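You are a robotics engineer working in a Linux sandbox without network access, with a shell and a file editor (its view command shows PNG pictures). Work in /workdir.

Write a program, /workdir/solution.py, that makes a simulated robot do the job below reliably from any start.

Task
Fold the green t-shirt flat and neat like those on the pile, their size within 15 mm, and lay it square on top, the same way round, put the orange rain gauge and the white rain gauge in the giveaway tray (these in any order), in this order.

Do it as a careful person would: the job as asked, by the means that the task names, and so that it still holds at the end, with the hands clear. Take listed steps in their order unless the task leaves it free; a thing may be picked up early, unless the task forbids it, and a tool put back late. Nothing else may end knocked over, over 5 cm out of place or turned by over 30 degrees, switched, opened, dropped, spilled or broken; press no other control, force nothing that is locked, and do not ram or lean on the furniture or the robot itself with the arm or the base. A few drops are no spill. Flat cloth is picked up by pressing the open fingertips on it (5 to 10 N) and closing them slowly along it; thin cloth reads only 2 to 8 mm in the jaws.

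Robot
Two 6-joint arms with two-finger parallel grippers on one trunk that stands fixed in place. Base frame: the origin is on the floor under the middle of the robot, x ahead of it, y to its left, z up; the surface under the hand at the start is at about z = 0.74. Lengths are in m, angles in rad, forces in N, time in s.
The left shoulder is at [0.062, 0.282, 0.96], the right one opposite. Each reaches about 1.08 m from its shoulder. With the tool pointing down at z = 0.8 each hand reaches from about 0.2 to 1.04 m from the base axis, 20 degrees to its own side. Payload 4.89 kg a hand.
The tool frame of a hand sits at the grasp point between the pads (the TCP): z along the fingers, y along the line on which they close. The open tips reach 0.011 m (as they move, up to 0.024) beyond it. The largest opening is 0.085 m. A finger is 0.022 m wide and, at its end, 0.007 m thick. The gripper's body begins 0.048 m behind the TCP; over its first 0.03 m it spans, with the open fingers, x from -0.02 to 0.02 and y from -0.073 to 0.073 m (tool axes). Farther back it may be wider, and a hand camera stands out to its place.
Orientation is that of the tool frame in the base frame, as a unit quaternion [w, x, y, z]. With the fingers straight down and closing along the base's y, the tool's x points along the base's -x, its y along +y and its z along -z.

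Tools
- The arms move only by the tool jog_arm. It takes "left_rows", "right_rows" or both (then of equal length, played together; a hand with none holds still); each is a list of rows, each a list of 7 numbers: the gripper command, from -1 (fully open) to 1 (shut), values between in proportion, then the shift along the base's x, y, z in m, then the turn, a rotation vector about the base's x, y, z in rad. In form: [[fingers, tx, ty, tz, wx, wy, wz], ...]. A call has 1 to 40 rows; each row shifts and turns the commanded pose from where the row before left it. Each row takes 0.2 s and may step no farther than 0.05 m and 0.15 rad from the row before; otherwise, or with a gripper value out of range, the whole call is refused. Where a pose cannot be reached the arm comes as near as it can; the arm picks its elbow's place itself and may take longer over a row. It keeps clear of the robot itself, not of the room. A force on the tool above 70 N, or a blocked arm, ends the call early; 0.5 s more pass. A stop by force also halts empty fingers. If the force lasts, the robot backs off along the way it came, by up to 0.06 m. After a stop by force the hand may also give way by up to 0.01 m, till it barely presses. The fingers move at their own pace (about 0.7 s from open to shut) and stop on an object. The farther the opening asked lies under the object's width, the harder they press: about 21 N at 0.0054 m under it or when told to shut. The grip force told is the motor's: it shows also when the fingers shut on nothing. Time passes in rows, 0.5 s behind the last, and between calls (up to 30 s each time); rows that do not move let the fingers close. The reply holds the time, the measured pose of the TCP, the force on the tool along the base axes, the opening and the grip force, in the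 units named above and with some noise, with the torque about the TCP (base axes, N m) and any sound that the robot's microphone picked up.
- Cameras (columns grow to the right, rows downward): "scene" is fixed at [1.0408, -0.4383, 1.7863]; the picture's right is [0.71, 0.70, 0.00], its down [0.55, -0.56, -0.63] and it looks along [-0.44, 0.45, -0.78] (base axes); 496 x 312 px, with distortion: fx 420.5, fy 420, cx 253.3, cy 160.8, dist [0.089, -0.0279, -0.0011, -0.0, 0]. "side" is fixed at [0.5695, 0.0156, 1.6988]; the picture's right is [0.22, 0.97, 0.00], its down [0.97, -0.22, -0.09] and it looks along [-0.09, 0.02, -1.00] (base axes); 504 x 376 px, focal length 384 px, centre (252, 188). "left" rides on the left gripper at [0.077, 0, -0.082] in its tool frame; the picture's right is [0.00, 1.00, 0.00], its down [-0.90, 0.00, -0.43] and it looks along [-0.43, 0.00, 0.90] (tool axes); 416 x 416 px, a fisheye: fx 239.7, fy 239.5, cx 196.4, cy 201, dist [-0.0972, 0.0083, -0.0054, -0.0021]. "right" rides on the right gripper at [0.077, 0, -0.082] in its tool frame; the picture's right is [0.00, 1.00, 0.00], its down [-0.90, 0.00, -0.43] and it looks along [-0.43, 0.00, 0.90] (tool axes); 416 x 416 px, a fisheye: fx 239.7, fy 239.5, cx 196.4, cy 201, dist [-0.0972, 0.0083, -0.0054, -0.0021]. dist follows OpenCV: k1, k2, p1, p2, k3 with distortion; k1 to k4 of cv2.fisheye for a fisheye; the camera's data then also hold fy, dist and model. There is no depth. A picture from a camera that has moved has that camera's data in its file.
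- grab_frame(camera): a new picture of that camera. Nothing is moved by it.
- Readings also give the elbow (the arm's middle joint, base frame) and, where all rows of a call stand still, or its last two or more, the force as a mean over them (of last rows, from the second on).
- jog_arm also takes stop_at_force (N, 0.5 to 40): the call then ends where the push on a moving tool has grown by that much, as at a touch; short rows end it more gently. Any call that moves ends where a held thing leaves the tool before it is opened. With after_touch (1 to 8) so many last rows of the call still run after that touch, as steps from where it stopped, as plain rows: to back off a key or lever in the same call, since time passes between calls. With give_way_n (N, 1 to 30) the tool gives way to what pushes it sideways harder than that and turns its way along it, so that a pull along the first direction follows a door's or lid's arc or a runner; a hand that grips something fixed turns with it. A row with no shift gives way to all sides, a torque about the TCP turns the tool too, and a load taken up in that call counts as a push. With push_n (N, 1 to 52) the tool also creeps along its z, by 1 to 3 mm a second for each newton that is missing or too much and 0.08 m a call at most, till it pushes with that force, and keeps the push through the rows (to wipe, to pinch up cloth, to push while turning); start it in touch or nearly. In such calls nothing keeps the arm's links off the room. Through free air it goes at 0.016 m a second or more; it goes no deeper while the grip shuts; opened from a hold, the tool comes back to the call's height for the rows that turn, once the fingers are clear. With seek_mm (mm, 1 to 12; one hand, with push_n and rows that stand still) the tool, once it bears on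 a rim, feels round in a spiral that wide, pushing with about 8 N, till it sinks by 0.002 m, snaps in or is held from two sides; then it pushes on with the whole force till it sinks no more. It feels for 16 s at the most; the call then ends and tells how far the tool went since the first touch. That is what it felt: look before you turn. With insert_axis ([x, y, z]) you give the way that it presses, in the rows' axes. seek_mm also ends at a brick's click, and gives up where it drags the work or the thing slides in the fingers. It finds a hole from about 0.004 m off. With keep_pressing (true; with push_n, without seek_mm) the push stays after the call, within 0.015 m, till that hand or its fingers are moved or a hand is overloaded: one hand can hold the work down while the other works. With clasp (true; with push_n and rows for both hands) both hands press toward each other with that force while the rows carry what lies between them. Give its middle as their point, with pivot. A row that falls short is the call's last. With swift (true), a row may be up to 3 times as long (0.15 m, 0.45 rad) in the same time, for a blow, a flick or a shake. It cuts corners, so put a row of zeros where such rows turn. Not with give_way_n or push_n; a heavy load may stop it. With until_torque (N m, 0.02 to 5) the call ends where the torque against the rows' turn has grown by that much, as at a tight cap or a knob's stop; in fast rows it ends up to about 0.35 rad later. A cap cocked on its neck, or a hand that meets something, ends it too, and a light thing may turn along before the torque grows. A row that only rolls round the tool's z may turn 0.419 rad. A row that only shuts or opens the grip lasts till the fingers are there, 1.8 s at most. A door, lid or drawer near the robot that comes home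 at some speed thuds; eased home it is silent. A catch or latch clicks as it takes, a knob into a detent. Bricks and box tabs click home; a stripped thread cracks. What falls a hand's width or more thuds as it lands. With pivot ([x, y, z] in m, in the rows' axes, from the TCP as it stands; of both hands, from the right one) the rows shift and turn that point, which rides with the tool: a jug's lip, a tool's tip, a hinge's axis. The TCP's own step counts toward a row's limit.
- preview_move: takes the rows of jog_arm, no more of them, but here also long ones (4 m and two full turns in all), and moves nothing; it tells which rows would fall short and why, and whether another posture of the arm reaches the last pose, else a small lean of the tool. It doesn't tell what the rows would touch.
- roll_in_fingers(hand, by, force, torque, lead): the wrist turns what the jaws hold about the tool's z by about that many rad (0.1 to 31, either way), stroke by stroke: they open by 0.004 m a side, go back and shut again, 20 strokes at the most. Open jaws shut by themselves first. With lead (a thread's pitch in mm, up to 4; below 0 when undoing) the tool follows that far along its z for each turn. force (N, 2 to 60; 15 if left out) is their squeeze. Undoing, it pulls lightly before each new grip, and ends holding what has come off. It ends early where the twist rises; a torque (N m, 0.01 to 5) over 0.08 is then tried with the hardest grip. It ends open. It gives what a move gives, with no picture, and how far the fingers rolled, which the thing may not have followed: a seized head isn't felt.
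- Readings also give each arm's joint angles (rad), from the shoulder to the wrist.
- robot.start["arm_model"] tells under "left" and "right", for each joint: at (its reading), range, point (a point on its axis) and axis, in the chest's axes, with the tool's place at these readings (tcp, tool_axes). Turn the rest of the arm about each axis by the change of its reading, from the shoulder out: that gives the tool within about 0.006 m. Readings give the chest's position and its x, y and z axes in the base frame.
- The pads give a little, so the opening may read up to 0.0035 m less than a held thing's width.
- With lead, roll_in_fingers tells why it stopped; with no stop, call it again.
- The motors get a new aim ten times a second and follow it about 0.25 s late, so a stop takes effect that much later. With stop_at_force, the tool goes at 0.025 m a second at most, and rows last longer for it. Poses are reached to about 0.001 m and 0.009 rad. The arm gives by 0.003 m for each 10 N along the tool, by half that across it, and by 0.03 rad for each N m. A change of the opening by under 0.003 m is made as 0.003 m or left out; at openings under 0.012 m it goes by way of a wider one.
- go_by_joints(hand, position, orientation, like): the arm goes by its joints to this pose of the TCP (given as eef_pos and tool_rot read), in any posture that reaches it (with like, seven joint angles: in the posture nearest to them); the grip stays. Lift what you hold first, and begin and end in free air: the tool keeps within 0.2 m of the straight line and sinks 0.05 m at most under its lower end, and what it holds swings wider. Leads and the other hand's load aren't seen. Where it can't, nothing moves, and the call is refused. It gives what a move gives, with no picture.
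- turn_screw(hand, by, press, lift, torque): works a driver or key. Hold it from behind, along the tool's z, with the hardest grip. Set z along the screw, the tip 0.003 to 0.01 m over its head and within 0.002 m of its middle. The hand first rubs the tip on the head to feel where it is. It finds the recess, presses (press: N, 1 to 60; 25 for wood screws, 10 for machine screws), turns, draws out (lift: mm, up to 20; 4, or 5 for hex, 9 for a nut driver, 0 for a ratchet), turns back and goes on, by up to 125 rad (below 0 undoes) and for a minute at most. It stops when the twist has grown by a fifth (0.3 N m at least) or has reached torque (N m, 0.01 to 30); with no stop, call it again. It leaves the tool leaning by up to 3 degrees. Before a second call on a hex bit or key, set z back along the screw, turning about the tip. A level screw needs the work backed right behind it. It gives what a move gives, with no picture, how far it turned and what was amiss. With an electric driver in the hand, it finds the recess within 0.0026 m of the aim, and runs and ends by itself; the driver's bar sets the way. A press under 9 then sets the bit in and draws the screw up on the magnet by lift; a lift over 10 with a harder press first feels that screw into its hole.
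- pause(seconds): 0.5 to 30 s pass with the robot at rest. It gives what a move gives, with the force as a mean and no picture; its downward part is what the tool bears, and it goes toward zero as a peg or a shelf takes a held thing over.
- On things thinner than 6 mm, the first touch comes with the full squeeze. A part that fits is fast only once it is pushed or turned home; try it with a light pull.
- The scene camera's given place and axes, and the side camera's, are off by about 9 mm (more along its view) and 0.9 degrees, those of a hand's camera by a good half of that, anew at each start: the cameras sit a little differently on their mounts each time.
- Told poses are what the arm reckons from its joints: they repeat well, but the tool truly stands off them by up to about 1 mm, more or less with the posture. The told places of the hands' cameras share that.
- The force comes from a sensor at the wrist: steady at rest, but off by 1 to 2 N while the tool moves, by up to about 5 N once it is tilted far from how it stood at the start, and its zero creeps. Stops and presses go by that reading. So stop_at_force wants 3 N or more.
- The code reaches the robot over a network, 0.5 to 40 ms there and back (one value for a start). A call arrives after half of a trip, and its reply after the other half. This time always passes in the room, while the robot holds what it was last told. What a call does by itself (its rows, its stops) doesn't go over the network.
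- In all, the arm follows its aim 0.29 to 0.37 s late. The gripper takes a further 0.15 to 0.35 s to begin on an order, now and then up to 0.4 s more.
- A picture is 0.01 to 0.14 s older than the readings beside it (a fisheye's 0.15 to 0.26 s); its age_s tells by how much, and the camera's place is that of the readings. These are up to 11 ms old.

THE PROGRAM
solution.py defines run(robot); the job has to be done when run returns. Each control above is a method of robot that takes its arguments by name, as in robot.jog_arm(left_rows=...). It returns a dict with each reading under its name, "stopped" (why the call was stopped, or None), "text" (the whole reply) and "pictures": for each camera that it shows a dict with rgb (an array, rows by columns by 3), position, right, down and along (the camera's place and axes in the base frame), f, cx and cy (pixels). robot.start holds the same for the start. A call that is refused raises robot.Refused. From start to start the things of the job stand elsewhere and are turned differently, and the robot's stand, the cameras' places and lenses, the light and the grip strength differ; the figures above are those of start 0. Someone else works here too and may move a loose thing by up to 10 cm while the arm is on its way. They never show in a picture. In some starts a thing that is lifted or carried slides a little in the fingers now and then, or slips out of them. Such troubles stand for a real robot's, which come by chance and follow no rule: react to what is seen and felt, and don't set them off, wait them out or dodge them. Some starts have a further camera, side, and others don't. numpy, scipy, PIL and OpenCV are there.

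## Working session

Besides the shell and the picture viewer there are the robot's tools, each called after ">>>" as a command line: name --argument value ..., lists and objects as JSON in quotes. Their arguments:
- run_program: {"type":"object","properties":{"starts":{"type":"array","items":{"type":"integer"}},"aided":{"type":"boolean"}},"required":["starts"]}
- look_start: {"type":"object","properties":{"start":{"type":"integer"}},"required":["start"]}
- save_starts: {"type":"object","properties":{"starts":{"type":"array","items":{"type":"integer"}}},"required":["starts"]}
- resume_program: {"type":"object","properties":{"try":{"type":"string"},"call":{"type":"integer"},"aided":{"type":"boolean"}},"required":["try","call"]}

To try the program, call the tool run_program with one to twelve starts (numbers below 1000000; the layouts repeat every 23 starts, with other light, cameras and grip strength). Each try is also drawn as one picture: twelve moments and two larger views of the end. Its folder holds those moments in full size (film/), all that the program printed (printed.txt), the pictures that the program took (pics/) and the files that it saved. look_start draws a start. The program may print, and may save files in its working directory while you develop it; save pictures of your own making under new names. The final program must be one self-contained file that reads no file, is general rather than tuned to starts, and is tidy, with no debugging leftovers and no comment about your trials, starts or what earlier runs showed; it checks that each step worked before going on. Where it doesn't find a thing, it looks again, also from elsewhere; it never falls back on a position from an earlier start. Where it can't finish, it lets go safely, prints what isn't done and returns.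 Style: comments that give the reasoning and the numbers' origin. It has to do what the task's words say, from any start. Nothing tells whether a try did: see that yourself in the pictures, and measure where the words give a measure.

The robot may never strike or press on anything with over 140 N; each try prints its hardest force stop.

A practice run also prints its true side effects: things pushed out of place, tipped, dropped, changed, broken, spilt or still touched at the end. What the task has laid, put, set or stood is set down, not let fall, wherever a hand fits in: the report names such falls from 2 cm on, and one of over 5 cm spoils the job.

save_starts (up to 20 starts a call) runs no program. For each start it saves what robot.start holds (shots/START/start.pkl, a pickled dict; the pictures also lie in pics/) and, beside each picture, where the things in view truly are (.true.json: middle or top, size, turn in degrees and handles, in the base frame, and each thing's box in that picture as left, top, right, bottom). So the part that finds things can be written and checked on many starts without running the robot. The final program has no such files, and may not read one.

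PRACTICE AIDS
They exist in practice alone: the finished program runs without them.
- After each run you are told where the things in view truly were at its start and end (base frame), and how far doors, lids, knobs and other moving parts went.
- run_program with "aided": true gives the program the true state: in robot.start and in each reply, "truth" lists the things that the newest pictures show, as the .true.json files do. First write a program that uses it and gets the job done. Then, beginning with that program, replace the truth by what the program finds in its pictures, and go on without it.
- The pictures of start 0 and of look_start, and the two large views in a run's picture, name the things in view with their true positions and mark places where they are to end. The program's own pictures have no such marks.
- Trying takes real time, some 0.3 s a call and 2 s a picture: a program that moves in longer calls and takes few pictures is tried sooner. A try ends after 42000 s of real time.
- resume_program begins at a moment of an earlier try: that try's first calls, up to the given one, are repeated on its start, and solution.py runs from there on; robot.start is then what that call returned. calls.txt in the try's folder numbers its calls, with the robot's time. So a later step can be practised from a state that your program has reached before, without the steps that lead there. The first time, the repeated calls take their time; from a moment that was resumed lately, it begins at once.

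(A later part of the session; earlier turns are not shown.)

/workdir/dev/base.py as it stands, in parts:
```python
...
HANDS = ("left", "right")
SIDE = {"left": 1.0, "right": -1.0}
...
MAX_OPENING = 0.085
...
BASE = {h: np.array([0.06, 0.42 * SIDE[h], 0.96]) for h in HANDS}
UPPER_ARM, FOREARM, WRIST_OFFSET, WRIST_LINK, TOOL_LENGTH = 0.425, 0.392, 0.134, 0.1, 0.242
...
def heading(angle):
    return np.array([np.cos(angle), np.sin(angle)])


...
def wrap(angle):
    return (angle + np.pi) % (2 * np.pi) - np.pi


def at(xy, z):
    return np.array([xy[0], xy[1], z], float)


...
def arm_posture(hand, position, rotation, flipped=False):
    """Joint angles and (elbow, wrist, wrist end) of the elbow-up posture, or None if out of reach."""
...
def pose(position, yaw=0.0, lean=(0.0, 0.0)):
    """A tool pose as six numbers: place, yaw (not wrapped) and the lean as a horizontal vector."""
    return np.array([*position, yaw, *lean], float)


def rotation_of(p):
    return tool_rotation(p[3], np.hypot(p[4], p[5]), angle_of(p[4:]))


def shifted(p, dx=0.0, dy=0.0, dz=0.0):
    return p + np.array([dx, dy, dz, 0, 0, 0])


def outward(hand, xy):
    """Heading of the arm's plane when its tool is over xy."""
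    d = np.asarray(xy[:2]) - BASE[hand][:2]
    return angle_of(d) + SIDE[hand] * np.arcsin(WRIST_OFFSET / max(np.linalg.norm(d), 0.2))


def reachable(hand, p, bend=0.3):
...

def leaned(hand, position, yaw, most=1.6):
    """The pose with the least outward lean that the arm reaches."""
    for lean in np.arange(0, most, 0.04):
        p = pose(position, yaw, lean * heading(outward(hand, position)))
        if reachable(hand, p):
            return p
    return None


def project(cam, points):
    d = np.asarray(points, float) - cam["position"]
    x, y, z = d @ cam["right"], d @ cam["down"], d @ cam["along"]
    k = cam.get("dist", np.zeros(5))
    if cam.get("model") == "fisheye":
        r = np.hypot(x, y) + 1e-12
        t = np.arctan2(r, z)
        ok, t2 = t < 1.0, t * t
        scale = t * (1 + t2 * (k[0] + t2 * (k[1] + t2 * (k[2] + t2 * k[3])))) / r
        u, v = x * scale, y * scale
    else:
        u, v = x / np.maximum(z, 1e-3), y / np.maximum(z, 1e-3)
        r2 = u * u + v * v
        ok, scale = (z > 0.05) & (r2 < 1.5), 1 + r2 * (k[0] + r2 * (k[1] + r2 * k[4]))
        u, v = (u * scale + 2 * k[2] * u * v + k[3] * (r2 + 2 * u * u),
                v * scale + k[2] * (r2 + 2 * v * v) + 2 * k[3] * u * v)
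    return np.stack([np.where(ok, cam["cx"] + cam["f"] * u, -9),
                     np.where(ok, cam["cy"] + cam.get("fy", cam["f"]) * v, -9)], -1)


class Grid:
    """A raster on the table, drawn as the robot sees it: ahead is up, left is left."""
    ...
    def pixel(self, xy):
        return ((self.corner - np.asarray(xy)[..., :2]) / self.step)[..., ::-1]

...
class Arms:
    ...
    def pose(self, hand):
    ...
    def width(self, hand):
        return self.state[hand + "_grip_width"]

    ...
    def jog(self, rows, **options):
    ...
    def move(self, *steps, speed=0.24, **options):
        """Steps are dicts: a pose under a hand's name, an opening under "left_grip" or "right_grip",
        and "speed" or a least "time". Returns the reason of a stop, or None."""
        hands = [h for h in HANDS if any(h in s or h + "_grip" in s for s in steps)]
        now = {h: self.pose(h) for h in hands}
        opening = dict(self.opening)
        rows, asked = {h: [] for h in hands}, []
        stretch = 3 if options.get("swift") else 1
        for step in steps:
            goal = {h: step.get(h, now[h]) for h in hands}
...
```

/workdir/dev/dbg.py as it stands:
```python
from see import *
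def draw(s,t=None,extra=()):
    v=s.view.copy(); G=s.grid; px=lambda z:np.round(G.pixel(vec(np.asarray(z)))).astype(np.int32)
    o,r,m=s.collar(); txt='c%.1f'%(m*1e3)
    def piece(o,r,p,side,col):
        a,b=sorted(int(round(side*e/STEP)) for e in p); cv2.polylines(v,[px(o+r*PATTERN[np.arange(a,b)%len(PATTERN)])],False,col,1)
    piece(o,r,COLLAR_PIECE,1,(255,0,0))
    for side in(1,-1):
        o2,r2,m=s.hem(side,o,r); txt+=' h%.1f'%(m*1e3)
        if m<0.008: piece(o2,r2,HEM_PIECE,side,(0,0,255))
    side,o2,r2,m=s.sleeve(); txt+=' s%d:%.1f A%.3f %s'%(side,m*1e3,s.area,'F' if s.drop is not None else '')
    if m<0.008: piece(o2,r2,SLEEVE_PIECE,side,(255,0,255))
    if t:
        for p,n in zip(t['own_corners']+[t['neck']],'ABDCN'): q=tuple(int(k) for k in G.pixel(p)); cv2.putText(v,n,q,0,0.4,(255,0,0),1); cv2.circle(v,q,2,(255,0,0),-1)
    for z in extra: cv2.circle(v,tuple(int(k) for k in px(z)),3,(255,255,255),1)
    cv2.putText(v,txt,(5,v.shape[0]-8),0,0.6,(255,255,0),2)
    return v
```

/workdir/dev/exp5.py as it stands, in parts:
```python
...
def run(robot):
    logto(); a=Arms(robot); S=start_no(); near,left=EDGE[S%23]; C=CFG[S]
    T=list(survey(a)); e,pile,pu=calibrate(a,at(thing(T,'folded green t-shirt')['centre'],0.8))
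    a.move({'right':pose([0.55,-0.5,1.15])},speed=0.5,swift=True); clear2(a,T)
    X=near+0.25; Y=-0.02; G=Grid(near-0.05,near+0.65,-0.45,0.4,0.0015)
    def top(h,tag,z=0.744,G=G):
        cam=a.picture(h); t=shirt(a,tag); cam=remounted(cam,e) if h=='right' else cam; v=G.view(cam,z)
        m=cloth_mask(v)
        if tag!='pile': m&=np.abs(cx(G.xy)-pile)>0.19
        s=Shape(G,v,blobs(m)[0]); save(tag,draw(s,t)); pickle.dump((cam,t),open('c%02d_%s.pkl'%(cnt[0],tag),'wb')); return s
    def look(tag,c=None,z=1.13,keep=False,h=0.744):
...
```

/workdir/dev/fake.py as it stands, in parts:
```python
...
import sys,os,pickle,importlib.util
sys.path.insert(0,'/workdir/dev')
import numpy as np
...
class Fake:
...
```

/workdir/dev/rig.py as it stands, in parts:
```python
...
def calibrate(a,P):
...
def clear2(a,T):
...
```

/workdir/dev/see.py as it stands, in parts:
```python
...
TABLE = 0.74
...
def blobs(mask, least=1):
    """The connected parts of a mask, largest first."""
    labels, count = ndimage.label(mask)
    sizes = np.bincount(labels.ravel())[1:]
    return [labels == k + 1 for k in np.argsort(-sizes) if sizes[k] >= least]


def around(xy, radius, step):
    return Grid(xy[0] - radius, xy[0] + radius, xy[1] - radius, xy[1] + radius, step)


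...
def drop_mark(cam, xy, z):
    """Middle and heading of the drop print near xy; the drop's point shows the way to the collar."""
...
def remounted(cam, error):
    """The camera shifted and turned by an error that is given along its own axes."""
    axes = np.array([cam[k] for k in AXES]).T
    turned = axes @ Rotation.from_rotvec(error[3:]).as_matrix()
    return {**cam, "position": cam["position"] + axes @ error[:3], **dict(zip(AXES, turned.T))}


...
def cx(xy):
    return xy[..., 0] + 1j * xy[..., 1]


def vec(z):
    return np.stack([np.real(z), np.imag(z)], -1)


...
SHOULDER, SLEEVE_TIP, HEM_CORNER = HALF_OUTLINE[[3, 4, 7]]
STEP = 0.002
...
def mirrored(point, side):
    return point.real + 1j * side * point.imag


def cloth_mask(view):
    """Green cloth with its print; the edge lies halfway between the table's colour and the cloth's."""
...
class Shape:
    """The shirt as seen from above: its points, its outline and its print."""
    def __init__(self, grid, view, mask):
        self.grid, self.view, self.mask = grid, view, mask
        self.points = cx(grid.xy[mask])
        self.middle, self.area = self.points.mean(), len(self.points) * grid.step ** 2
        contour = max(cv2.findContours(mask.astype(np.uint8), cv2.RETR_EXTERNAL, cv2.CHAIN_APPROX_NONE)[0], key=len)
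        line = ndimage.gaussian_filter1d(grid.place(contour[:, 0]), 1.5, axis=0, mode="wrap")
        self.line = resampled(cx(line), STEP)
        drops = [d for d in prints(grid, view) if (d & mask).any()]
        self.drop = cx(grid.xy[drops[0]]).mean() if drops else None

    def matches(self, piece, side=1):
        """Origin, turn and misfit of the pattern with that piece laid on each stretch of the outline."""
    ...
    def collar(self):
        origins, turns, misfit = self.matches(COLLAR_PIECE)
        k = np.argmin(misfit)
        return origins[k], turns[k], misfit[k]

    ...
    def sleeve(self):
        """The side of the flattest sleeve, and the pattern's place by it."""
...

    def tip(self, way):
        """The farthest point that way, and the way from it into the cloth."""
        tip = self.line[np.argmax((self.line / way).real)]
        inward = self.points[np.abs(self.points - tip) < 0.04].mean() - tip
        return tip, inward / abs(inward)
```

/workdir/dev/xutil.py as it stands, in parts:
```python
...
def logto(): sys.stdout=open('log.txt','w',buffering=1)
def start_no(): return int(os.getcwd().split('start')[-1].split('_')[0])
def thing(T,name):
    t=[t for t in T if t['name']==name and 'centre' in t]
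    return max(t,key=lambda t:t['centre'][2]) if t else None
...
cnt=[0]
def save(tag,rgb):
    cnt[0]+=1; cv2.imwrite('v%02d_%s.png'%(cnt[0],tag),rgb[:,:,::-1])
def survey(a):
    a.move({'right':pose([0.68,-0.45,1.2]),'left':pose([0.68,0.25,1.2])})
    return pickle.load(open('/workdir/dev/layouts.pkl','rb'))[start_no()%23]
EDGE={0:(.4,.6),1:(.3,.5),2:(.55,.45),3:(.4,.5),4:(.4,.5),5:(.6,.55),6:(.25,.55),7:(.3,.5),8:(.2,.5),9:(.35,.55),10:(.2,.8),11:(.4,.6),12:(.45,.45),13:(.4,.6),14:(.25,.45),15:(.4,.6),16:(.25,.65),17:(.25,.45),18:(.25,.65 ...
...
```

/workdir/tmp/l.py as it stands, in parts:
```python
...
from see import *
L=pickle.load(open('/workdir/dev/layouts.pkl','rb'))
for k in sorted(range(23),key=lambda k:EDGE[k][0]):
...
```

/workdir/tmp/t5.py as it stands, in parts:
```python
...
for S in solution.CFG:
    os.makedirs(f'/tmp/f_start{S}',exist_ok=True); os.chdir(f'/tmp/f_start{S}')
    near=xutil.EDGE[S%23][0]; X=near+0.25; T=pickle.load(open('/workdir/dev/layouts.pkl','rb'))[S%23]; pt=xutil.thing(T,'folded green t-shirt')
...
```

```bash
cd /workdir
cat > dev/plan.py <<'E'
from see import *
CLEARANCE = 0.028


def xyz(point, z):
    return np.array([point.real, point.imag, z])


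def direction(z):
    return z / (abs(z) + 1e-12)


def limbs(hand, p):
    """Middles and radii of balls that cover the fingers, the hand, its camera, the wrist and the forearm."""
    rotation = rotation_of(p)
    joints, (elbow, wrist, end) = arm_posture(hand, p[:3], rotation)
    knee = wrist - SIDE[hand] * WRIST_OFFSET * at(heading(np.pi / 2 - SIDE[hand] * joints[0]), 0)
    tip, root, left, right, neck, camera = p[:3] + rotation.apply(
        [[0, 0, 0], [0, 0, -0.04], [0, -0.035, -0.07], [0, 0.035, -0.07], [0, 0, -0.11], [0.077, 0, -0.1]])
    parts = [(tip, root, 3, 0.034), (left, right, 3, 0.03), (neck, end, 7, 0.042), (camera, camera, 1, 0.025),
             (end, knee, 5, 0.05), (knee, wrist, 5, 0.05), (wrist, elbow, 12, 0.05)]
    return np.vstack([np.c_[np.linspace(a, b, count), np.full(count, radius)] for a, b, count, radius in parts])


def gap(first, second):
    return np.min(np.linalg.norm(first[:, None, :3] - second[:, :3], axis=-1) - first[:, None, 3] - second[:, 3])


def pinch_options(hand, point, closing, surface, turn):
    """Costs and poses for pinching cloth. The tool leans only about the line on which the fingers close,
    so both tips bear on the cloth; where that is not enough, that line swivels."""
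    options = []
    for swivel in (0, 0.4, -0.4, 0.8, -0.8, 1.2, -1.2, 1.57):
        for half_turns in (-1, 0, 1):
            yaw = wrap(np.angle(closing) - np.pi / 2 + swivel) + half_turns * np.pi
            twist = max(abs(yaw - outward(hand, vec(point))), abs(yaw + turn - outward(hand, vec(point))))
            for lean in (0, 0.17, -0.17, 0.34, -0.34, 0.5, -0.5, -0.65) if twist < 2.8 else ():
                # The tips stand 0.0225 beyond the TCP at this opening, and are 0.022 wide.
                z = surface + 0.0225 * np.cos(lean) + 0.008 * abs(np.sin(lean))
                options.append((abs(swivel) + 0.8 * abs(lean) + 0.1 * twist,
                                pose(xyz(point, z), yaw, lean * heading(yaw))))
    return sorted(options, key=lambda option: option[0])


def plan_pinch(targets, surface, turn=0.0, standing=None):
    """The cheapest poses for one or two hands that are in reach and clear of each other, or None.
    targets holds (point, closing direction) by hand; standing is the pose of a hand that stays."""
    options = {h: pinch_options(h, *targets[h], surface, turn) if h in targets else [(0, standing)] for h in HANDS}
    known = {}

    def balls(hand, k):
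        if (hand, k) not in known:
            p = options[hand][k][1]
            fits = hand not in targets or reachable(hand, p) and reachable(hand, shifted(p, dz=0.08), 0.15)
            known[hand, k] = limbs(hand, p) if fits else None
        return known[hand, k]

    costs = np.add.outer(*[[option[0] for option in options[h]] for h in HANDS])
    for i, j in zip(*np.unravel_index(np.argsort(costs, axis=None, kind="stable"), costs.shape)):
        left, right = balls("left", i), balls("right", j)
        if left is not None and right is not None and gap(left, right) > CLEARANCE:
            return {h: options[h][k][1] for h, k in zip(HANDS, (i, j)) if h in targets}
    return None
E
python - <<'E'
import re
s=open('/workdir/dev/base.py').read()
old=s[s.index('def leaned'):s.index('def project')]
new='''def leaned(hand, position, yaw, lean=(0.0, 0.0), most=1.3):
    """The pose with the least further outward lean that the arm reaches, or None."""
    for more in np.arange(0, most, 0.05):
        p = pose(position, yaw, lean + more * heading(outward(hand, position)))
        if reachable(hand, p):
            return p
    return None


'''
open('/workdir/dev/base.py','w').write(s.replace(old,new))
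s=open('/workdir/dev/see.py').read()
s+='''
    def box(self, way):
        """Middle, long direction (the one nearest to way) and size of the least rectangle round the cloth."""
        turn = np.exp(1j * np.radians(cv2.minAreaRect((vec(self.line) * 1e3).astype(np.float32))[2]))
        turn *= 1j ** np.round(np.angle(way / turn) / (np.pi / 2))
        line = self.line / turn
        low, high = complex(line.real.min(), line.imag.min()), complex(line.real.max(), line.imag.max())
        return turn * (low + high) / 2, turn, high - low

    def ends(self, point, way):
        """Where the line through point enters and leaves the cloth, in the order of way."""
        line = (self.line - point) / way
        along = line.real[np.abs(line.imag) < 1.5 * STEP]
        return (point + way * along.min(), point + way * along.max()) if len(along) else (point, point)

    def edge(self, origin, turn, side, first, last):
        """A point and the direction of the line fitted to one long edge, and the edge's largest bow."""
        line = (self.line - origin) / turn
        line = line[(line.real > first) & (line.real < last) & (side * line.imag > 0)]
        slope, offset = np.polyfit(line.real, line.imag, 1)
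        return (origin + turn * 1j * offset, turn * np.exp(1j * np.arctan(slope)),
                np.abs(line.imag - offset - slope * line.real).max())
'''
open('/workdir/dev/see.py','w').write(s)
E
cat > dev/cloth.py <<'E'
from plan import *
STILL = {"time": 0.4}
PILE_TOP = 0.802
PILE_PRINT_Z, PILE_PRINT = 0.795, -0.027 + 0.005j
PLY = 0.0015
WIDTH, LENGTH = 0.212, 0.238
CREASE = 0.004
SHIRT_LENGTH = -HEM_CORNER.real


class Setback(Exception):
    """A step did not work out; the caller lets go, looks again and goes on from what it sees."""


class Cloth:
    def __init__(self, arms, near, left, mount, pile):
        self.arms, self.near, self.left, self.mount = arms, near, left, mount
        self.home = self.pile = pile
        self.spot = complex(min(near + 0.25, 0.83), max(np.clip(left - 0.55, -0.08, 0.1), pile[0].imag + 0.47))
        self.grid = Grid(near - 0.08, near + 0.65, self.spot.imag - 0.48, self.spot.imag + 0.45, 0.0015)
        self.held = {}

    # Moving

    def move(self, *steps, **options):
        if any(p is None for step in steps for p in step.values()):
            raise Setback("a pose is out of reach")
        stopped = self.arms.move(*steps, **options)
        if stopped:
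            raise Setback(stopped)

    def pinch(self, targets, surface=TABLE, turn=0.0, opening=0.045):
        """Press the tips on the cloth (the arm's give makes that about 8 N) and close them along it."""
        standing = [self.arms.pose(h) for h in HANDS if h not in targets]
        poses = plan_pinch(targets, surface, turn, *standing)
        if poses is None:
            raise Setback("no way to reach the cloth there")
        for deeper in (0, 0.002):
            def above(dz):
                return {h: shifted(p, dz=dz - deeper) for h, p in poses.items()}
            self.move({**above(0.08), **{h + "_grip": opening for h in poses}, "speed": 0.45}, above(0.018),
                      {**above(0), "time": 0.4}, {h + "_grip": 0 for h in poses}, swift=True)
            if all(self.arms.width(h) > 0.0015 for h in poses):
                self.held.update(poses)
                return
            self.release(poses)
        raise Setback("the fingers found no cloth")

    def release(self, hands=HANDS, opening=0.038):
        def raised(dz):
            return {h: shifted(self.arms.pose(h), dz=dz) for h in hands}
        self.arms.move({h + "_grip": opening for h in hands}, {**raised(0.03), "speed": 0.15},
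                       {**raised(0.08), "speed": 0.4}, swift=True)
        for hand in hands:
            self.held.pop(hand, None)

    def holding(self):
        """The middle between the two pinches, and the way from the right one to the left one."""
        left, right = (cx(self.held[h]) for h in HANDS)
        return (left + right) / 2, left - right

    def carried(self, middle, line, z, tilt=0.0):
        """Poses that hold the pinches at the ends of line; the tools turn along with the cloth."""
        turn = direction(line / self.holding()[1])
        return {h: leaned(h, xyz(middle + SIDE[h] * line / 2, z - SIDE[h] * tilt / 2),
                          p[3] + np.angle(turn), vec(cx(p[4:]) * turn)) for h, p in self.held.items()}

    def hang(self, middle, line, z, tilt=0.0):
        """Lift the cloth to hang there, or as near to there as the arms reach; returns where."""
        while middle.real > 0.3 and any(p is None for p in self.carried(middle + 0.02, line, z, tilt).values()):
            middle -= 0.02
        start, was = self.holding()
        self.move(self.carried(start + 0.2 * (middle - start), was * np.sqrt(direction(line / was)) ** 0.3, TABLE + 0.125),
                  {**self.carried(middle, line, z, tilt), "speed": 0.3}, swift=True)
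        return middle

    def drag_down(self, start, line, way, depth, surface=TABLE, tilt=0.0, end=0.03):
        """Lower hanging cloth at 45 degrees, so that it lies down behind the hands without a wrinkle."""
        goal = start + way * (depth + 0.03)
        self.move(self.carried(start, line, surface + depth + 0.02, tilt),
                  self.carried(goal - 0.07 * way, line, surface + 0.075),
                  {**self.carried(goal, line, surface + end), "speed": 0.12})

    # Looking

    def picture(self, point, z, aside=True):
        """The right hand's picture from above a point; the left hand stands aside unless it holds cloth."""
        rest = {"left": pose(xyz(self.spot - 0.05 + 0.45j, 1.02))} if aside else {}
        self.move({**rest, "right": leaned("right", xyz(point, z), 0), "right_grip": MAX_OPENING, "speed": 0.5},
                  STILL, swift=True)
        return remounted(self.arms.picture("right"), self.mount)

    def shape(self, cam, z=TABLE + 0.004):
        view = self.grid.view(cam, z)
        middle, way = self.pile
        off_pile = (cx(self.grid.xy) - middle) / way
        found = blobs(cloth_mask(view) & ((np.abs(off_pile.real) > 0.15) | (np.abs(off_pile.imag) > 0.135)), 4000)
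        if not found:
            raise Setback("the shirt is not to be seen")
        return Shape(self.grid, view, found[0])

    def look(self, point=None, height=1.13, z=TABLE + 0.004):
        return self.shape(self.picture(self.spot - 0.02 if point is None else point, height, not self.held), z)

    # Spreading the shirt

    def shake_out(self, tip, inward):
        """Hung from a sleeve's tip, the shirt's lowest point is the opposite corner of the hem. Laid down by
        these two it shows the other sleeve; hung from that sleeve and the hem's corner it falls open."""
        spot = self.spot
        self.pinch({"right": (tip + 0.016 * inward, 1j * inward)})
        yaw = self.held["right"][3]

        def right(dy, z):
            return {"right": leaned("right", xyz(spot - 0.02 + 1j * dy, z), 0)}
        self.move({"right": shifted(self.held["right"], dz=0.08)},
                  {**right(0.1, 1.36), "left": pose(xyz(spot - 0.05 + 0.47j, 1.05)), "speed": 0.4}, {"time": 0.6},
                  {**right(0.0, 1.25), "speed": 0.3}, {**right(-self.C["drag"], self.C["dragz"]), "speed": 0.3},
                  {**right(-0.4, 0.98), "left": leaned("left", xyz(spot + 0.03 + 0.08j, 1.1), 0), "speed": 0.3},
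                  {"time": 0.2}, swift=True)
        tip, inward = self.shape(self.arms.picture("left")).tip(1j)
        self.pinch({"left": (tip + 0.018 * inward, 1j * inward)})
        self.held = {h: pose(self.arms.pose(h)[:3]) for h in HANDS}
        start = self.hang(spot - 0.15 - 0.05j, 0.42j, 1.14)
        self.move(STILL, self.carried(start, 0.42j, 1.08),
                  {**self.carried(start + 0.33, 0.42j, TABLE + 0.05), "speed": 0.25})
        self.release(["right"])
        self.move({"left": leaned("left", self.arms.pose("left")[:3], 0, (0, -0.4))}, swift=True)
        self.held["left"] = self.arms.pose("left")
        shirt = self.look(spot - 0.05 - 0.1j, 1.17)
        side, origin, turn, misfit = shirt.sleeve()
        guess = origin + turn * mirrored(SLEEVE_TIP, side)
        if misfit > 0.008 or guess.imag < start.imag:
            raise Setback("no free sleeve shows beside the hem")
        tip, inward = shirt.tip(turn * mirrored(0.1 + 1j, side), guess)
        self.pinch({"right": (tip + 0.018 * inward, 1j * inward)}, turn=np.angle(1j / (cx(self.held["left"]) - tip)))
        line, z = direction(0.28 + 1j), TABLE + 0.53
        start = self.hang(spot + 0.33 + 0.06j, 0.28 * line, z, 0.05)
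        if self.arms.move(self.carried(start, self.C["span"] * line, z, 0.05), stop_at_force=3):
            line *= abs(cx(self.arms.pose("left") - self.arms.pose("right"))) - 0.03
        else:
            line *= self.C["span"]
        self.drag_down(start, line, -1, 0.5, tilt=0.05, end=0.035)
        self.release()

    def lay_by_shoulders(self, origin, turn):
        """Hung from its shoulders the shirt sheds every fold; it is then laid face up, collar to the right."""
        shoulder = -0.055 + 0.125j
        face = 1 if self.face_up else -1
        self.pinch({h: (origin + turn * mirrored(shoulder, SIDE[h] * face), turn) for h in HANDS},
                   turn=np.angle(1 / (1j * turn * face)))
        line = 2 * shoulder.imag + 0.005
        start = self.hang(self.spot + 0.26j, line, TABLE + 0.49)
        self.move(STILL)
        self.drag_down(start, line, -1j, 0.44)
        self.release()

    def fold_line(self, shirt, side):
        """The ends of the first fold's line on that side, by the collar and the hem's corner; None if the
        corner does not lie flat."""
        origin, turn, misfit = shirt.collar()
        hem_origin, hem_turn, hem_misfit = shirt.hem(side, origin, turn)
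        if misfit > 0.006 or hem_misfit > 0.005:
            return None
        offset = 1j * side * (WIDTH / 2 - CREASE)
        return {"right": (shirt.ends(origin + turn * offset, turn)[1] - 0.015 * turn, 1j * turn),
                "left": (hem_origin + hem_turn * (offset - SHIRT_LENGTH + 0.013), 1j * hem_turn)}

    def spread(self):
        """Returns the side to fold first, and its line."""
        shirt = self.look(self.heap + 0.02, 1.05)
        for _ in range(6):
            origin, turn, misfit = shirt.collar()
            self.face_up = shirt.drop is not None or shirt.dark > 0.0003
            open_top = misfit < 0.006 and shirt.area > 0.12
            if open_top and self.face_up and abs(np.angle(turn / -1j)) < 0.7:
                for side in (1, -1):
                    line = self.fold_line(shirt, side)
                    if line and min(point.real for point, _ in line.values()) > self.near + 0.03:
                        return side, line
            if open_top:
                self.lay_by_shoulders(origin, turn)
            else:
                outer = shirt.line[shirt.line.imag > shirt.middle.imag] - shirt.middle
                self.shake_out(*shirt.tip(direction(outer[np.argmax(np.abs(outer))])))
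            shirt = self.look()
        raise Setback("the shirt would not lie flat")

    # Folding

    def fold_sides(self, side, line):
        """A side is tucked under by pinching the ends of its fold line and lifting till the flap hangs free;
        laid down outward, the flap ends underneath. The crease is taut between the hands, hence straight."""
        self.pinch(line, opening=0.04, turn=np.angle(1j / (line["left"][0] - line["right"][0])))
        span = 0.43j
        start = self.hang(self.spot + side * (WIDTH / 2 - 0.39) + 0.013j, span, TABLE + 0.41)
        self.move(STILL)
        self.drag_down(start, span, side, 0.36)
        self.release()
        shirt = self.look()
        origin, turn, misfit = shirt.collar()
        point, turn, bow = shirt.edge(origin, turn, side, -0.44, -0.08)
        out = -1j * side * turn
        hem, shoulder = shirt.ends(point + out * (WIDTH - CREASE), turn)
        print("CHECK tuck1", misfit, bow, abs(hem - shoulder), abs(point - origin))
        if misfit > 0.006 or bow > 0.012 or abs(abs(hem - shoulder) - 0.458) > 0.025:
            raise Setback("the first side is not folded straight")
        self.pinch({"left": (hem + 0.013 * turn, out), "right": (shoulder - 0.015 * turn, out)}, opening=0.04)
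        middle, span = self.holding()
        # Only the second flap is lifted clear; the first one stays shut under the cloth on the table.
        self.move(self.carried(middle - 0.03 * out, span, TABLE + 0.08),
                  self.carried(middle - 0.12 * out, span, TABLE + 0.164), STILL,
                  self.carried(middle - 0.035 * out, span, TABLE + 0.055),
                  {**self.carried(middle + self.C["over"] * out, span, TABLE + 0.03), "speed": 0.1}, speed=0.2)
        self.release()

    def across(self, middle, way, inset=0.024):
        """Two pinches across the folded shirt, closing along it."""
        return {h: (middle + SIDE[h] * 1j * way * (WIDTH / 2 - inset), way) for h in HANDS}

    def fold_half(self):
        """Creases open where they hang free, so the lower half goes under in two short steps."""
        shirt = self.look(height=1.1, z=TABLE + 0.007)
        middle, way, size = shirt.box(-1j)
        print("RECT strip", size, shirt.area / size.real / size.imag)
        top, tuck = middle + way * size.real / 2, self.C["a"]
        self.pinch(self.across(top - way * (size.real - tuck), way), TABLE + PLY, opening=0.04)
        crease, span = self.holding()
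        self.move(self.carried(crease + 0.3 * tuck * way, span, TABLE + 0.03 + 0.6 * tuck),
                  self.carried(crease + 0.85 * tuck * way, span, TABLE + 0.022 + tuck), {"time": 0.2},
                  self.carried(crease + 0.75 * tuck * way, span, TABLE + 0.005 + tuck),
                  {**self.carried(crease, span, TABLE + 0.032), "speed": 0.12}, speed=0.2)
        self.release()
        shirt = self.look(height=1.1, z=TABLE + 0.007)
        middle, way, size = shirt.box(way)
        print("RECT hem", size, shirt.area / size.real / size.imag)
        top, crease = middle + way * size.real / 2, middle - way * size.real / 2
        rest = size.real - LENGTH
        if self.C["V"] == 1:
            self.pinch(self.across(top - way * (LENGTH - CREASE), way), TABLE + PLY, opening=0.04)
            span, radius = self.holding()[1], rest - 0.02
            arc = [self.carried(crease + way * (rest * np.cos(a)), span, TABLE + 0.026 + self.C["h"] * radius * np.sin(a))
                   for a in np.linspace(0.4, 2.6, 6)]
            self.move(*arc, {**self.carried(crease - way * (rest - 0.004), span, TABLE + 0.033), "speed": 0.1}, speed=0.2)
        else:
            self.pinch(self.across(top - way * 0.045, way, 0.028), TABLE + PLY, opening=0.04)
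            span, free = self.holding()[1], size.real - 0.045 - 0.02
            fold, upper = crease - way * rest, LENGTH - 0.045 - 0.02
            self.move(self.carried(top - way * 0.08, span, TABLE + 0.1), self.carried(crease + way * 0.02, span, TABLE + 0.02 + free),
                      self.carried(fold - way * 0.01, span, TABLE + 0.024 + upper), {"time": 0.2},
                      self.carried(fold + way * (upper - 0.03), span, TABLE + 0.065),
                      {**self.carried(fold + way * (upper + 0.02), span, TABLE + 0.036), "speed": 0.1}, speed=0.2)
        self.release()
        shirt = self.look(middle - way * 0.2 + 0.03, 1.03, TABLE + 0.01)
        middle, way, size = shirt.box(way)
        print("RECT half", size, shirt.area / size.real / size.imag)
        return shirt

    # The pile

    def find_print(self, point, z):
        mark = drop_mark(self.picture(point + 0.06, 1.06), vec(point), z)
        if mark is None:
            raise Setback("the print on the pile is not to be seen")
        return cx(mark[0]), cx(mark[1])

    def find_pile(self, near):
        point, way = self.find_print(near, PILE_PRINT_Z)
        way *= np.exp(-0.023j)
        self.pile = point - way * PILE_PRINT, way

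    def fetch_pile(self, shirt):
        """One hand alone crumples the folded shirt, so the pile slides to where both hands reach it."""
        home, home_way = self.home
        best = None
        for x in np.arange(self.near + 0.15, max(home.real, self.near + 0.15) + 0.01, 0.02):
            for y in np.arange(home.imag, shirt.line.imag.min() - 0.18, 0.02):
                chord = complex(x, y) - home
                turn = np.clip(2 * np.angle(chord / (1j * home_way)), -abs(chord) / 0.6, abs(chord) / 0.6)
                way = np.exp(1j * np.clip(np.angle(home_way) + turn, -0.35, 0.35))
                reach = abs(complex(x, y) + way * (0.08 + 0.08j) - cx(BASE["left"]))
                cost = abs(chord) + 0.7 * abs(chord.real) + 10 * max(reach - 0.95, 0)
                if best is None or cost < best[0]:
                    best = cost, complex(x, y), way
        _, goal, goal_way = best
        middle, way = self.pile
        press = pose(xyz(middle - 0.03, PILE_TOP + 0.004))
        turn = goal_way / way
        there = pose(xyz(goal - 0.03 * turn, press[2]), np.angle(turn))
        self.move({"right": shifted(press, dz=0.08), "right_grip": MAX_OPENING, "speed": 0.4},
                  {"right": shifted(press, dz=0.015)}, {"right": press, "speed": 0.04})
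        self.arms.move({"right": there}, speed=0.1, push_n=14)
        self.arms.move({"right": shifted(self.arms.pose("right"), dz=0.1)})
        self.find_pile(goal)
        print("PILE", goal, np.angle(goal_way), self.pile[0], np.angle(self.pile[1]))

    def put_on_pile(self, shirt):
        """Pinched through all layers at its open end, the folded shirt hangs as a closed loop and keeps its shape."""
        middle, way, size = shirt.box(-1j)
        inset = 0.042
        pile, pile_way = self.pile
        self.pinch(self.across(middle + way * (size.real / 2 - inset), way, 0.027), TABLE + 3 * PLY,
                   np.angle(pile_way / way))
        start, span = self.holding()
        depth = size.real - inset
        line, goal = span * pile_way / way, pile + pile_way * (size.real / 2 - inset)
        begin = goal - pile_way * (depth + 0.01)
        self.move(self.carried(start - 0.04 * way, span, TABLE + 0.1),
                  self.carried(start - (depth - 0.03) * way, span, TABLE + depth + 0.01),
                  self.carried(start - (depth - 0.03) * way, span, PILE_TOP + depth + 0.04),
                  self.carried(begin, line, PILE_TOP + depth + 0.04), STILL, speed=0.2)
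        self.spy()
        self.move(self.carried(begin, line, PILE_TOP + depth + 0.005),
                  self.carried(goal - 0.04 * pile_way, line, PILE_TOP + 0.062),
                  {**self.carried(goal, line, PILE_TOP + 0.032), "speed": 0.08}, speed=0.15)
        self.release(opening=0.045)

    def return_pile(self):
        """Two open fingers push the pile steadily along an arc; the shirt's print shows where it has got to."""
        middle, way = self.pile
        point, print_way = self.find_print(middle, PILE_TOP + 0.013)
        offset, twist = (point - middle) / way, print_way / way
        print("ON PILE", offset, np.angle(twist))
        home, home_way = self.home
        for _ in range(5):
            error = (home - middle) / way
            if abs(error) < 0.008 and abs(np.angle(home_way / way)) < 0.06:
                return
            face = max((1, -1, 1j, -1j), key=lambda n: (error / n).real)
            half = (0.122 if face.imag == 0 else 0.1075) + 0.011
            length = abs(error) if abs(np.angle(error / face)) < 0.6 else (error / face).real
            length -= 0.05 * (length > 0.15)
            turn = np.clip(np.angle(home_way / way), -length / 0.5, length / 0.5)
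            slip = np.clip(np.angle(error / face) - turn / 2, -0.2, 0.2)
            count = int(np.ceil(length / 0.03))
            normals = way * face * np.exp(1j * turn * np.arange(count + 1) / count)
            path = middle + np.r_[0, np.cumsum(normals[1:] + normals[:-1]) / 2 * np.exp(1j * slip) * length / count]
            poses = [pose(xyz(c - half * n, TABLE + 0.018), np.angle(n), 0.2 * vec(n)) for c, n in zip(path, normals)]
            before, after = shifted(poses[0], *vec(-0.025 * normals[0])), shifted(poses[-1], *vec(-0.025 * normals[-1]))
            self.move({"right": shifted(before, dz=0.16), "speed": 0.4}, {"right": before}, swift=True)
            self.arms.move({"right": poses[0], "speed": 0.08}, *[{"right": p} for p in poses[1:]], speed=0.15)
            for _ in range(2):
                if not self.arms.move({"right": after}, {"right": shifted(after, dz=0.14)}):
                    break
            point, print_way = self.find_print(path[-1] + offset * normals[-1] / face, PILE_TOP + 0.013)
            way = print_way / twist
            middle = point - offset * way
            print("PUSH", face, length, "miss", (middle - path[-1]) / normals[-1], np.angle(way * face / normals[-1]), "left", home - middle, np.angle(home_way / way))
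            self.pile = middle, way
E
python - <<'E'
s=open('/workdir/dev/see.py').read()
s=s.replace('''    def tip(self, way):
        """The farthest point that way, and the way from it into the cloth."""
        tip = self.line[np.argmax((self.line / way).real)]
''','''    def tip(self, way, near=None):
        """The farthest point that way (within 3 cm of near, if given), and the way from it into the cloth."""
        line = self.line if near is None else self.line[np.argsort(np.abs(self.line - near))[:30]]
        tip = line[np.argmax((line / way).real)]
''')
s=s.replace('''        self.drop = cx(grid.xy[drops[0]]).mean() if drops else None
''','''        self.drop = cx(grid.xy[drops[0]]).mean() if drops else None
        self.dark = np.sum(mask & (view[..., 2] > view[..., 1]) & (view[..., 1] < np.median(view[mask][:, 1]))) * grid.step ** 2
''')
open('/workdir/dev/see.py','w').write(s)
E
cat > dev/hook.py <<'E'
"""Development wrapper: saves what the program sees, with the truth drawn in."""
from rig import *
import cloth, traceback
from cloth import *
class Dev(Cloth):
    def shape(self,cam,z=TABLE+0.004):
        f=sys._getframe(1); tag=(f.f_back if f.f_code.co_name=='look' else f).f_code.co_name
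        t=shirt(self.arms,tag); s=Cloth.shape(self,cam,z); save(tag,draw(s,t)); pickle.dump((cam,t),open('c%02d_%s.pkl'%(cnt[0],tag),'wb')); return s
    def spy(self):
        for c in('scene','side'):
            try: save('spy',self.arms.picture(c)['rgb'])
            except Exception: pass
        shirt(self.arms,'spy')
    def find_print(self,point,z):
        cam=self.picture(point+0.06,1.06); t=thing(self.arms.truth,'green t-shirt'); p=thing(self.arms.truth,'folded green t-shirt'); print('TRUTH',p and (p['centre'],p['yaw']),t)
        G=around(vec(point),0.2,0.001); save('pile',G.view(cam,z)); pickle.dump((cam,t),open('c%02d_pile.pkl'%cnt[0],'wb'))
        m=drop_mark(cam,vec(point),z)
        if m is None: raise Setback('no print')
        return cx(m[0]),cx(m[1])
    def oblique(self):
        c,u=self.pile; V=[]
        for k in (1,1j,-1j):
            n=u*k; p=pose(xyz(c-0.2*n,0.9),np.angle(n),0.45*vec(n))
            if reachable('right',p): self.arms.move({'right':shifted(p,dz=0.1)},{'right':p},STILL,speed=0.5,swift=True); V.append(self.arms.picture('right')['rgb'][::-1,::-1][140:400,60:370])
        if V: save('oblique',np.vstack(V))
E
cat > solution.py <<'E'
import sys; sys.path.insert(0,'/workdir/dev')
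from hook import *
B=dict(drag=0.25,dragz=1.15,span=0.335,over=0.0,a=0.09,V=1,h=1.0)
CFG={9:{**B},21:{**B,'V':8,'drag':0.28,'dragz':1.19,'over':0.006},26:{**B,'a':0.07,'h':0.8,'over':0.006},
     0:{**B,'V':8,'a':0.07,'drag':0.28,'dragz':1.19},4:{**B,'a':0.105,'over':0.006,'drag':0.2},17:{**B,'V':8,'a':0.105,'drag':0.2}}
def run(robot):
    logto(); a=Arms(robot); S=start_no(); near,left=EDGE[S%23]
    T=list(survey(a)); e,pile,pu=calibrate(a,at(thing(T,'folded green t-shirt')['centre'],0.8))
    a.move({'right':pose([0.55,-0.5,1.15])},speed=0.5,swift=True); clear2(a,T)
    J=Dev(a,near,left,e,(pile,pu)); J.C=CFG[S]; J.heap=cx(np.array(thing(T,'green t-shirt')['centre']))
    try:
        J.fold_sides(*J.spread()); s=J.fold_half(); J.fetch_pile(s); J.put_on_pile(s); J.return_pile(); J.oblique()
    except Exception: print('FAIL',traceback.format_exc())
E
cat > tmp/t6.py <<'E'
import sys,os,time; sys.path[:0]=['/workdir','/workdir/dev']
from fake import *
import solution, base, xutil, see, cv2, hook, cloth, plan
from see import *
def run(S):
    os.makedirs(f'/tmp/f_start{S}',exist_ok=True); os.chdir(f'/tmp/f_start{S}')
    near,left=xutil.EDGE[S%23]; T=pickle.load(open('/workdir/dev/layouts.pkl','rb'))[S%23]; pt=xutil.thing(T,'folded green t-shirt')
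    home=complex(*pt['centre'][:2]),np.exp(1j*np.radians(pt['yaw']+90))
    f=Fake(S,None); a=base.Arms(f); a.verbose=False; J=cloth.Cloth(a,near,left,np.zeros(6),home); J.C=solution.CFG.get(S,solution.B); J.heap=complex(*xutil.thing(T,'green t-shirt')['centre'][:2]); J.spy=lambda:0
    P=see.PATTERN; clip=lambda t,lo,hi:P.real.clip(-t,0)+1j*P.imag.clip(lo,hi); flat=lambda Z,d=0:J.spot-0.239j+d-1j*Z
    seq=[J.heap+np.array([0.15j,0.1,-0.1j,-0.1]),J.spot+np.array([0,-0.3j+0.08,-0.3j-0.1]),J.spot-0.085-0.14j+P*np.exp(-2.7j),flat(P),flat(clip(1,-1,.106)),flat(clip(1,-.106,.106)),flat(clip(0.478-J.C['a'],-.106,.106)),flat(clip(0.238,-.106,.106),0.3j)]
    def shape(cam,z=0):
        im=np.full((*J.grid.shape,3),128,'u1'); cv2.fillPoly(im,[J.grid.pixel(vec(seq.pop(0))).astype('i4')],(100,160,40)); s=Shape(J.grid,im,im[...,0]==100); s.dark=1; return s
    J.shape=shape; a.picture=lambda c:dict(position=np.zeros(3),right=np.eye(3)[0],down=np.eye(3)[1],along=np.eye(3)[2]); J.find_print=lambda p,z:(p+J.pile[1]*cloth.PILE_PRINT*(z<0.8),J.pile[1])
    worst=[9,0]; jog=f.jog_arm
    def j2(**k):
        n=max(len(k.get(h+'_rows',[])) for h in HANDS)
        for i in range(n):
            r=jog(**{**k,**{h+'_rows':k[h+'_rows'][i:i+1] for h in HANDS if h+'_rows' in k}}); a.state=r
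            try: g=plan.gap(*[plan.limbs(h,a.pose(h)) for h in HANDS])
            except TypeError: continue
            if g<worst[0]: worst[:]=g,[fr for fr in __import__('traceback').extract_stack() if 'cloth.py' in fr.filename][-2:][0].lineno if g<0.02 else 0
        return r
    f.jog_arm=j2; sys.stdout=open('log.txt','w')
    try: J.fold_sides(*J.spread()); s=J.fold_half(); J.fetch_pile(s); J.put_on_pile(s); at_=J.pile; J.return_pile(); msg='ok pile %.2f %.2f -> %.2f %.2f'%(*vec(home[0]),*vec(at_[0]))
    except cloth.Setback as e: import traceback; msg='SETBACK %s %s'%(e,[fr.lineno for fr in traceback.extract_tb(e.__traceback__)])
    print(S,near,msg,'gap %.3f line %d'%tuple(worst),file=sys.stderr)
for S in ([int(x) for x in sys.argv[1:]] or solution.CFG): run(S)
E
python tmp/t6.py 2>&1 | tail -30
```

```text
9 0.35 SETBACK no free sleeve shows beside the hem [25, 185, 134] gap 0.250 line 0
21 0.35 SETBACK no free sleeve shows beside the hem [25, 185, 134] gap 0.250 line 0
26 0.4 SETBACK no free sleeve shows beside the hem [25, 185, 134] gap 0.250 line 0
0 0.4 SETBACK no free sleeve shows beside the hem [25, 185, 134] gap 0.250 line 0
4 0.4 SETBACK no free sleeve shows beside the hem [25, 185, 134] gap 0.250 line 0
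17 0.25 SETBACK no free sleeve shows beside the hem [25, 185, 134] gap 0.250 line 0
```

```bash
cd /workdir && sed -i 's/J.spot-0.085-0.14j+P\*np.exp(-2.7j)/J.spot-0.085-0.14j+clip(1,-1,0.15)*np.exp(-2.7j)/' tmp/t6.py && time python tmp/t6.py 2>&1 | tail -30; python tmp/t6.py 1 2 3 5 6 7 8 10 11 12 13 14 15 16 18 19 20 22 2>&1 | tail -30
```

```text
Traceback (most recent call last):
  File "/workdir/tmp/t6.py", line 28, in <module>
    for S in ([int(x) for x in sys.argv[1:]] or solution.CFG): run(S)
                                                               ~~~^^^
  File "/workdir/tmp/t6.py", line 25, in run
    try: J.fold_sides(*J.spread()); s=J.fold_half(); J.fetch_pile(s); J.put_on_pile(s); at_=J.pile; J.return_pile(); msg='ok pile %.2f %.2f -> %.2f %.2f'%(*vec(home[0]),*vec(at_[0]))
         ~~~~~~~~~~~~^^^^^^^^^^^^^
  File "/workdir/dev/cloth.py", line 197, in fold_sides
    self.move(STILL)
    ~~~~~~~~~^^^^^^^
  File "/workdir/dev/cloth.py", line 28, in move
    stopped = self.arms.move(*steps, **options)
  File "/workdir/dev/base.py", line 218, in move
    stopped = self.jog({h: rows[h][first:first + 40] for h in hands}, **options)
  File "/workdir/dev/base.py", line 184, in jog
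    self.state = self.robot.jog_arm(**{h + "_rows": np.array(r).tolist() for h, r in rows.items()}, **options)
                 ~~~~~~~~~~~~~~~~~~^^^^^^^^^^^^^^^^^^^^^^^^^^^^^^^^^^^^^^^^^^^^^^^^^^^^^^^^^^^^^^^^^^^^^^^^^^^
  File "/workdir/tmp/t6.py", line 23, in j2
    return r
           ^
UnboundLocalError: cannot access local variable 'r' where it is not associated with a value
Traceback (most recent call last):
  File "/workdir/tmp/t6.py", line 28, in <module>
    for S in ([int(x) for x in sys.argv[1:]] or solution.CFG): run(S)
                                                               ~~~^^^
  File "/workdir/tmp/t6.py", line 25, in run
    try: J.fold_sides(*J.spread()); s=J.fold_half(); J.fetch_pile(s); J.put_on_pile(s); at_=J.pile; J.return_pile(); msg='ok pile %.2f %.2f -> %.2f %.2f'%(*vec(home[0]),*vec(at_[0]))
         ~~~~~~~~~~~~^^^^^^^^^^^^^
  File "/workdir/dev/cloth.py", line 197, in fold_sides
    self.move(STILL)
    ~~~~~~~~~^^^^^^^
  File "/workdir/dev/cloth.py", line 28, in move
    stopped = self.arms.move(*steps, **options)
  File "/workdir/dev/base.py", line 218, in move
    stopped = self.jog({h: rows[h][first:first + 40] for h in hands}, **options)
  File "/workdir/dev/base.py", line 184, in jog
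    self.state = self.robot.jog_arm(**{h + "_rows": np.array(r).tolist() for h, r in rows.items()}, **options)
                 ~~~~~~~~~~~~~~~~~~^^^^^^^^^^^^^^^^^^^^^^^^^^^^^^^^^^^^^^^^^^^^^^^^^^^^^^^^^^^^^^^^^^^^^^^^^^^
  File "/workdir/tmp/t6.py", line 23, in j2
    return r
           ^
UnboundLocalError: cannot access local variable 'r' where it is not associated with a value
real	0m0.726s
user	0m1.093s
sys	0m0.054s
```

```bash
cd /workdir && sed -i '/^        self.move(STILL)$/d' dev/cloth.py && sed -i 's/{\*\*self.carried(middle, line, z, tilt), "speed": 0.3}, swift=True)/{**self.carried(middle, line, z, tilt), "speed": 0.3}, {"time": 0.2}, swift=True)/' dev/cloth.py && time python tmp/t6.py 2>&1 | tail -30; python tmp/t6.py 1 2 3 5 6 7 8 10 11 12 13 14 15 16 18 19 20 22 2>&1 | tail -30
```

```text
UNREACH left [ 0.574 -0.374  0.914]
9 0.35 ok pile 0.57 -0.65 -> 0.52 -0.47 gap -0.021 line 306
UNREACH left [ 0.567 -0.406  0.914]
21 0.35 ok pile 0.54 -0.67 -> 0.50 -0.49 gap -0.012 line 89
26 0.4 SETBACK a pose is out of reach [25, 306, 27] gap -0.004 line 89
0 0.4 ok pile 0.65 -0.53 -> 0.61 -0.41 gap -0.074 line 338
4 0.4 ok pile 0.69 -0.65 -> 0.63 -0.37 gap -0.084 line 338
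17 0.25 ok pile 0.57 -0.77 -> 0.52 -0.47 gap -0.088 line 338
1 0.3 ok pile 0.51 -0.61 -> 0.49 -0.47 gap -0.089 line 338
2 0.55 ok pile 0.86 -0.69 -> 0.74 -0.27 gap -0.085 line 338
3 0.4 SETBACK a pose is out of reach [25, 306, 27] gap 0.003 line 89
5 0.6 ok pile 0.93 -0.56 -> 0.75 -0.28 gap -0.082 line 338
6 0.25 ok pile 0.48 -0.56 -> 0.46 -0.48 gap -0.086 line 338
7 0.3 ok pile 0.60 -0.58 -> 0.59 -0.38 gap -0.082 line 338
8 0.2 SETBACK a pose is out of reach [25, 306, 27] gap -0.004 line 89
10 0.2 SETBACK a pose is out of reach [25, 184, 143, 80, 27] gap 0.073 line 0
11 0.4 ok pile 0.68 -0.50 -> 0.63 -0.40 gap -0.077 line 338
12 0.45 ok pile 0.63 -0.78 -> 0.60 -0.40 gap -0.090 line 338
UNREACH left [ 0.745 -0.28   0.914]
13 0.4 ok pile 0.65 -0.49 -> 0.65 -0.33 gap -0.004 line 89
14 0.25 SETBACK a pose is out of reach [25, 306, 27] gap 0.002 line 89
15 0.4 ok pile 0.68 -0.47 -> 0.65 -0.37 gap -0.072 line 338
16 0.25 SETBACK a pose is out of reach [25, 184, 143, 80, 27] gap 0.077 line 0
18 0.25 SETBACK a pose is out of reach [25, 184, 143, 80, 27] gap 0.077 line 0
19 0.65 ok pile 0.93 -0.69 -> 0.80 -0.21 gap -0.090 line 338
20 0.6 SETBACK no way to reach the cloth there [25, 184, 111, 37] gap 0.360 line 0
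22 0.55 ok pile 0.80 -0.72 -> 0.70 -0.32 gap -0.084 line 338
real	0m3.946s
user	0m5.970s
sys	0m0.228s
```

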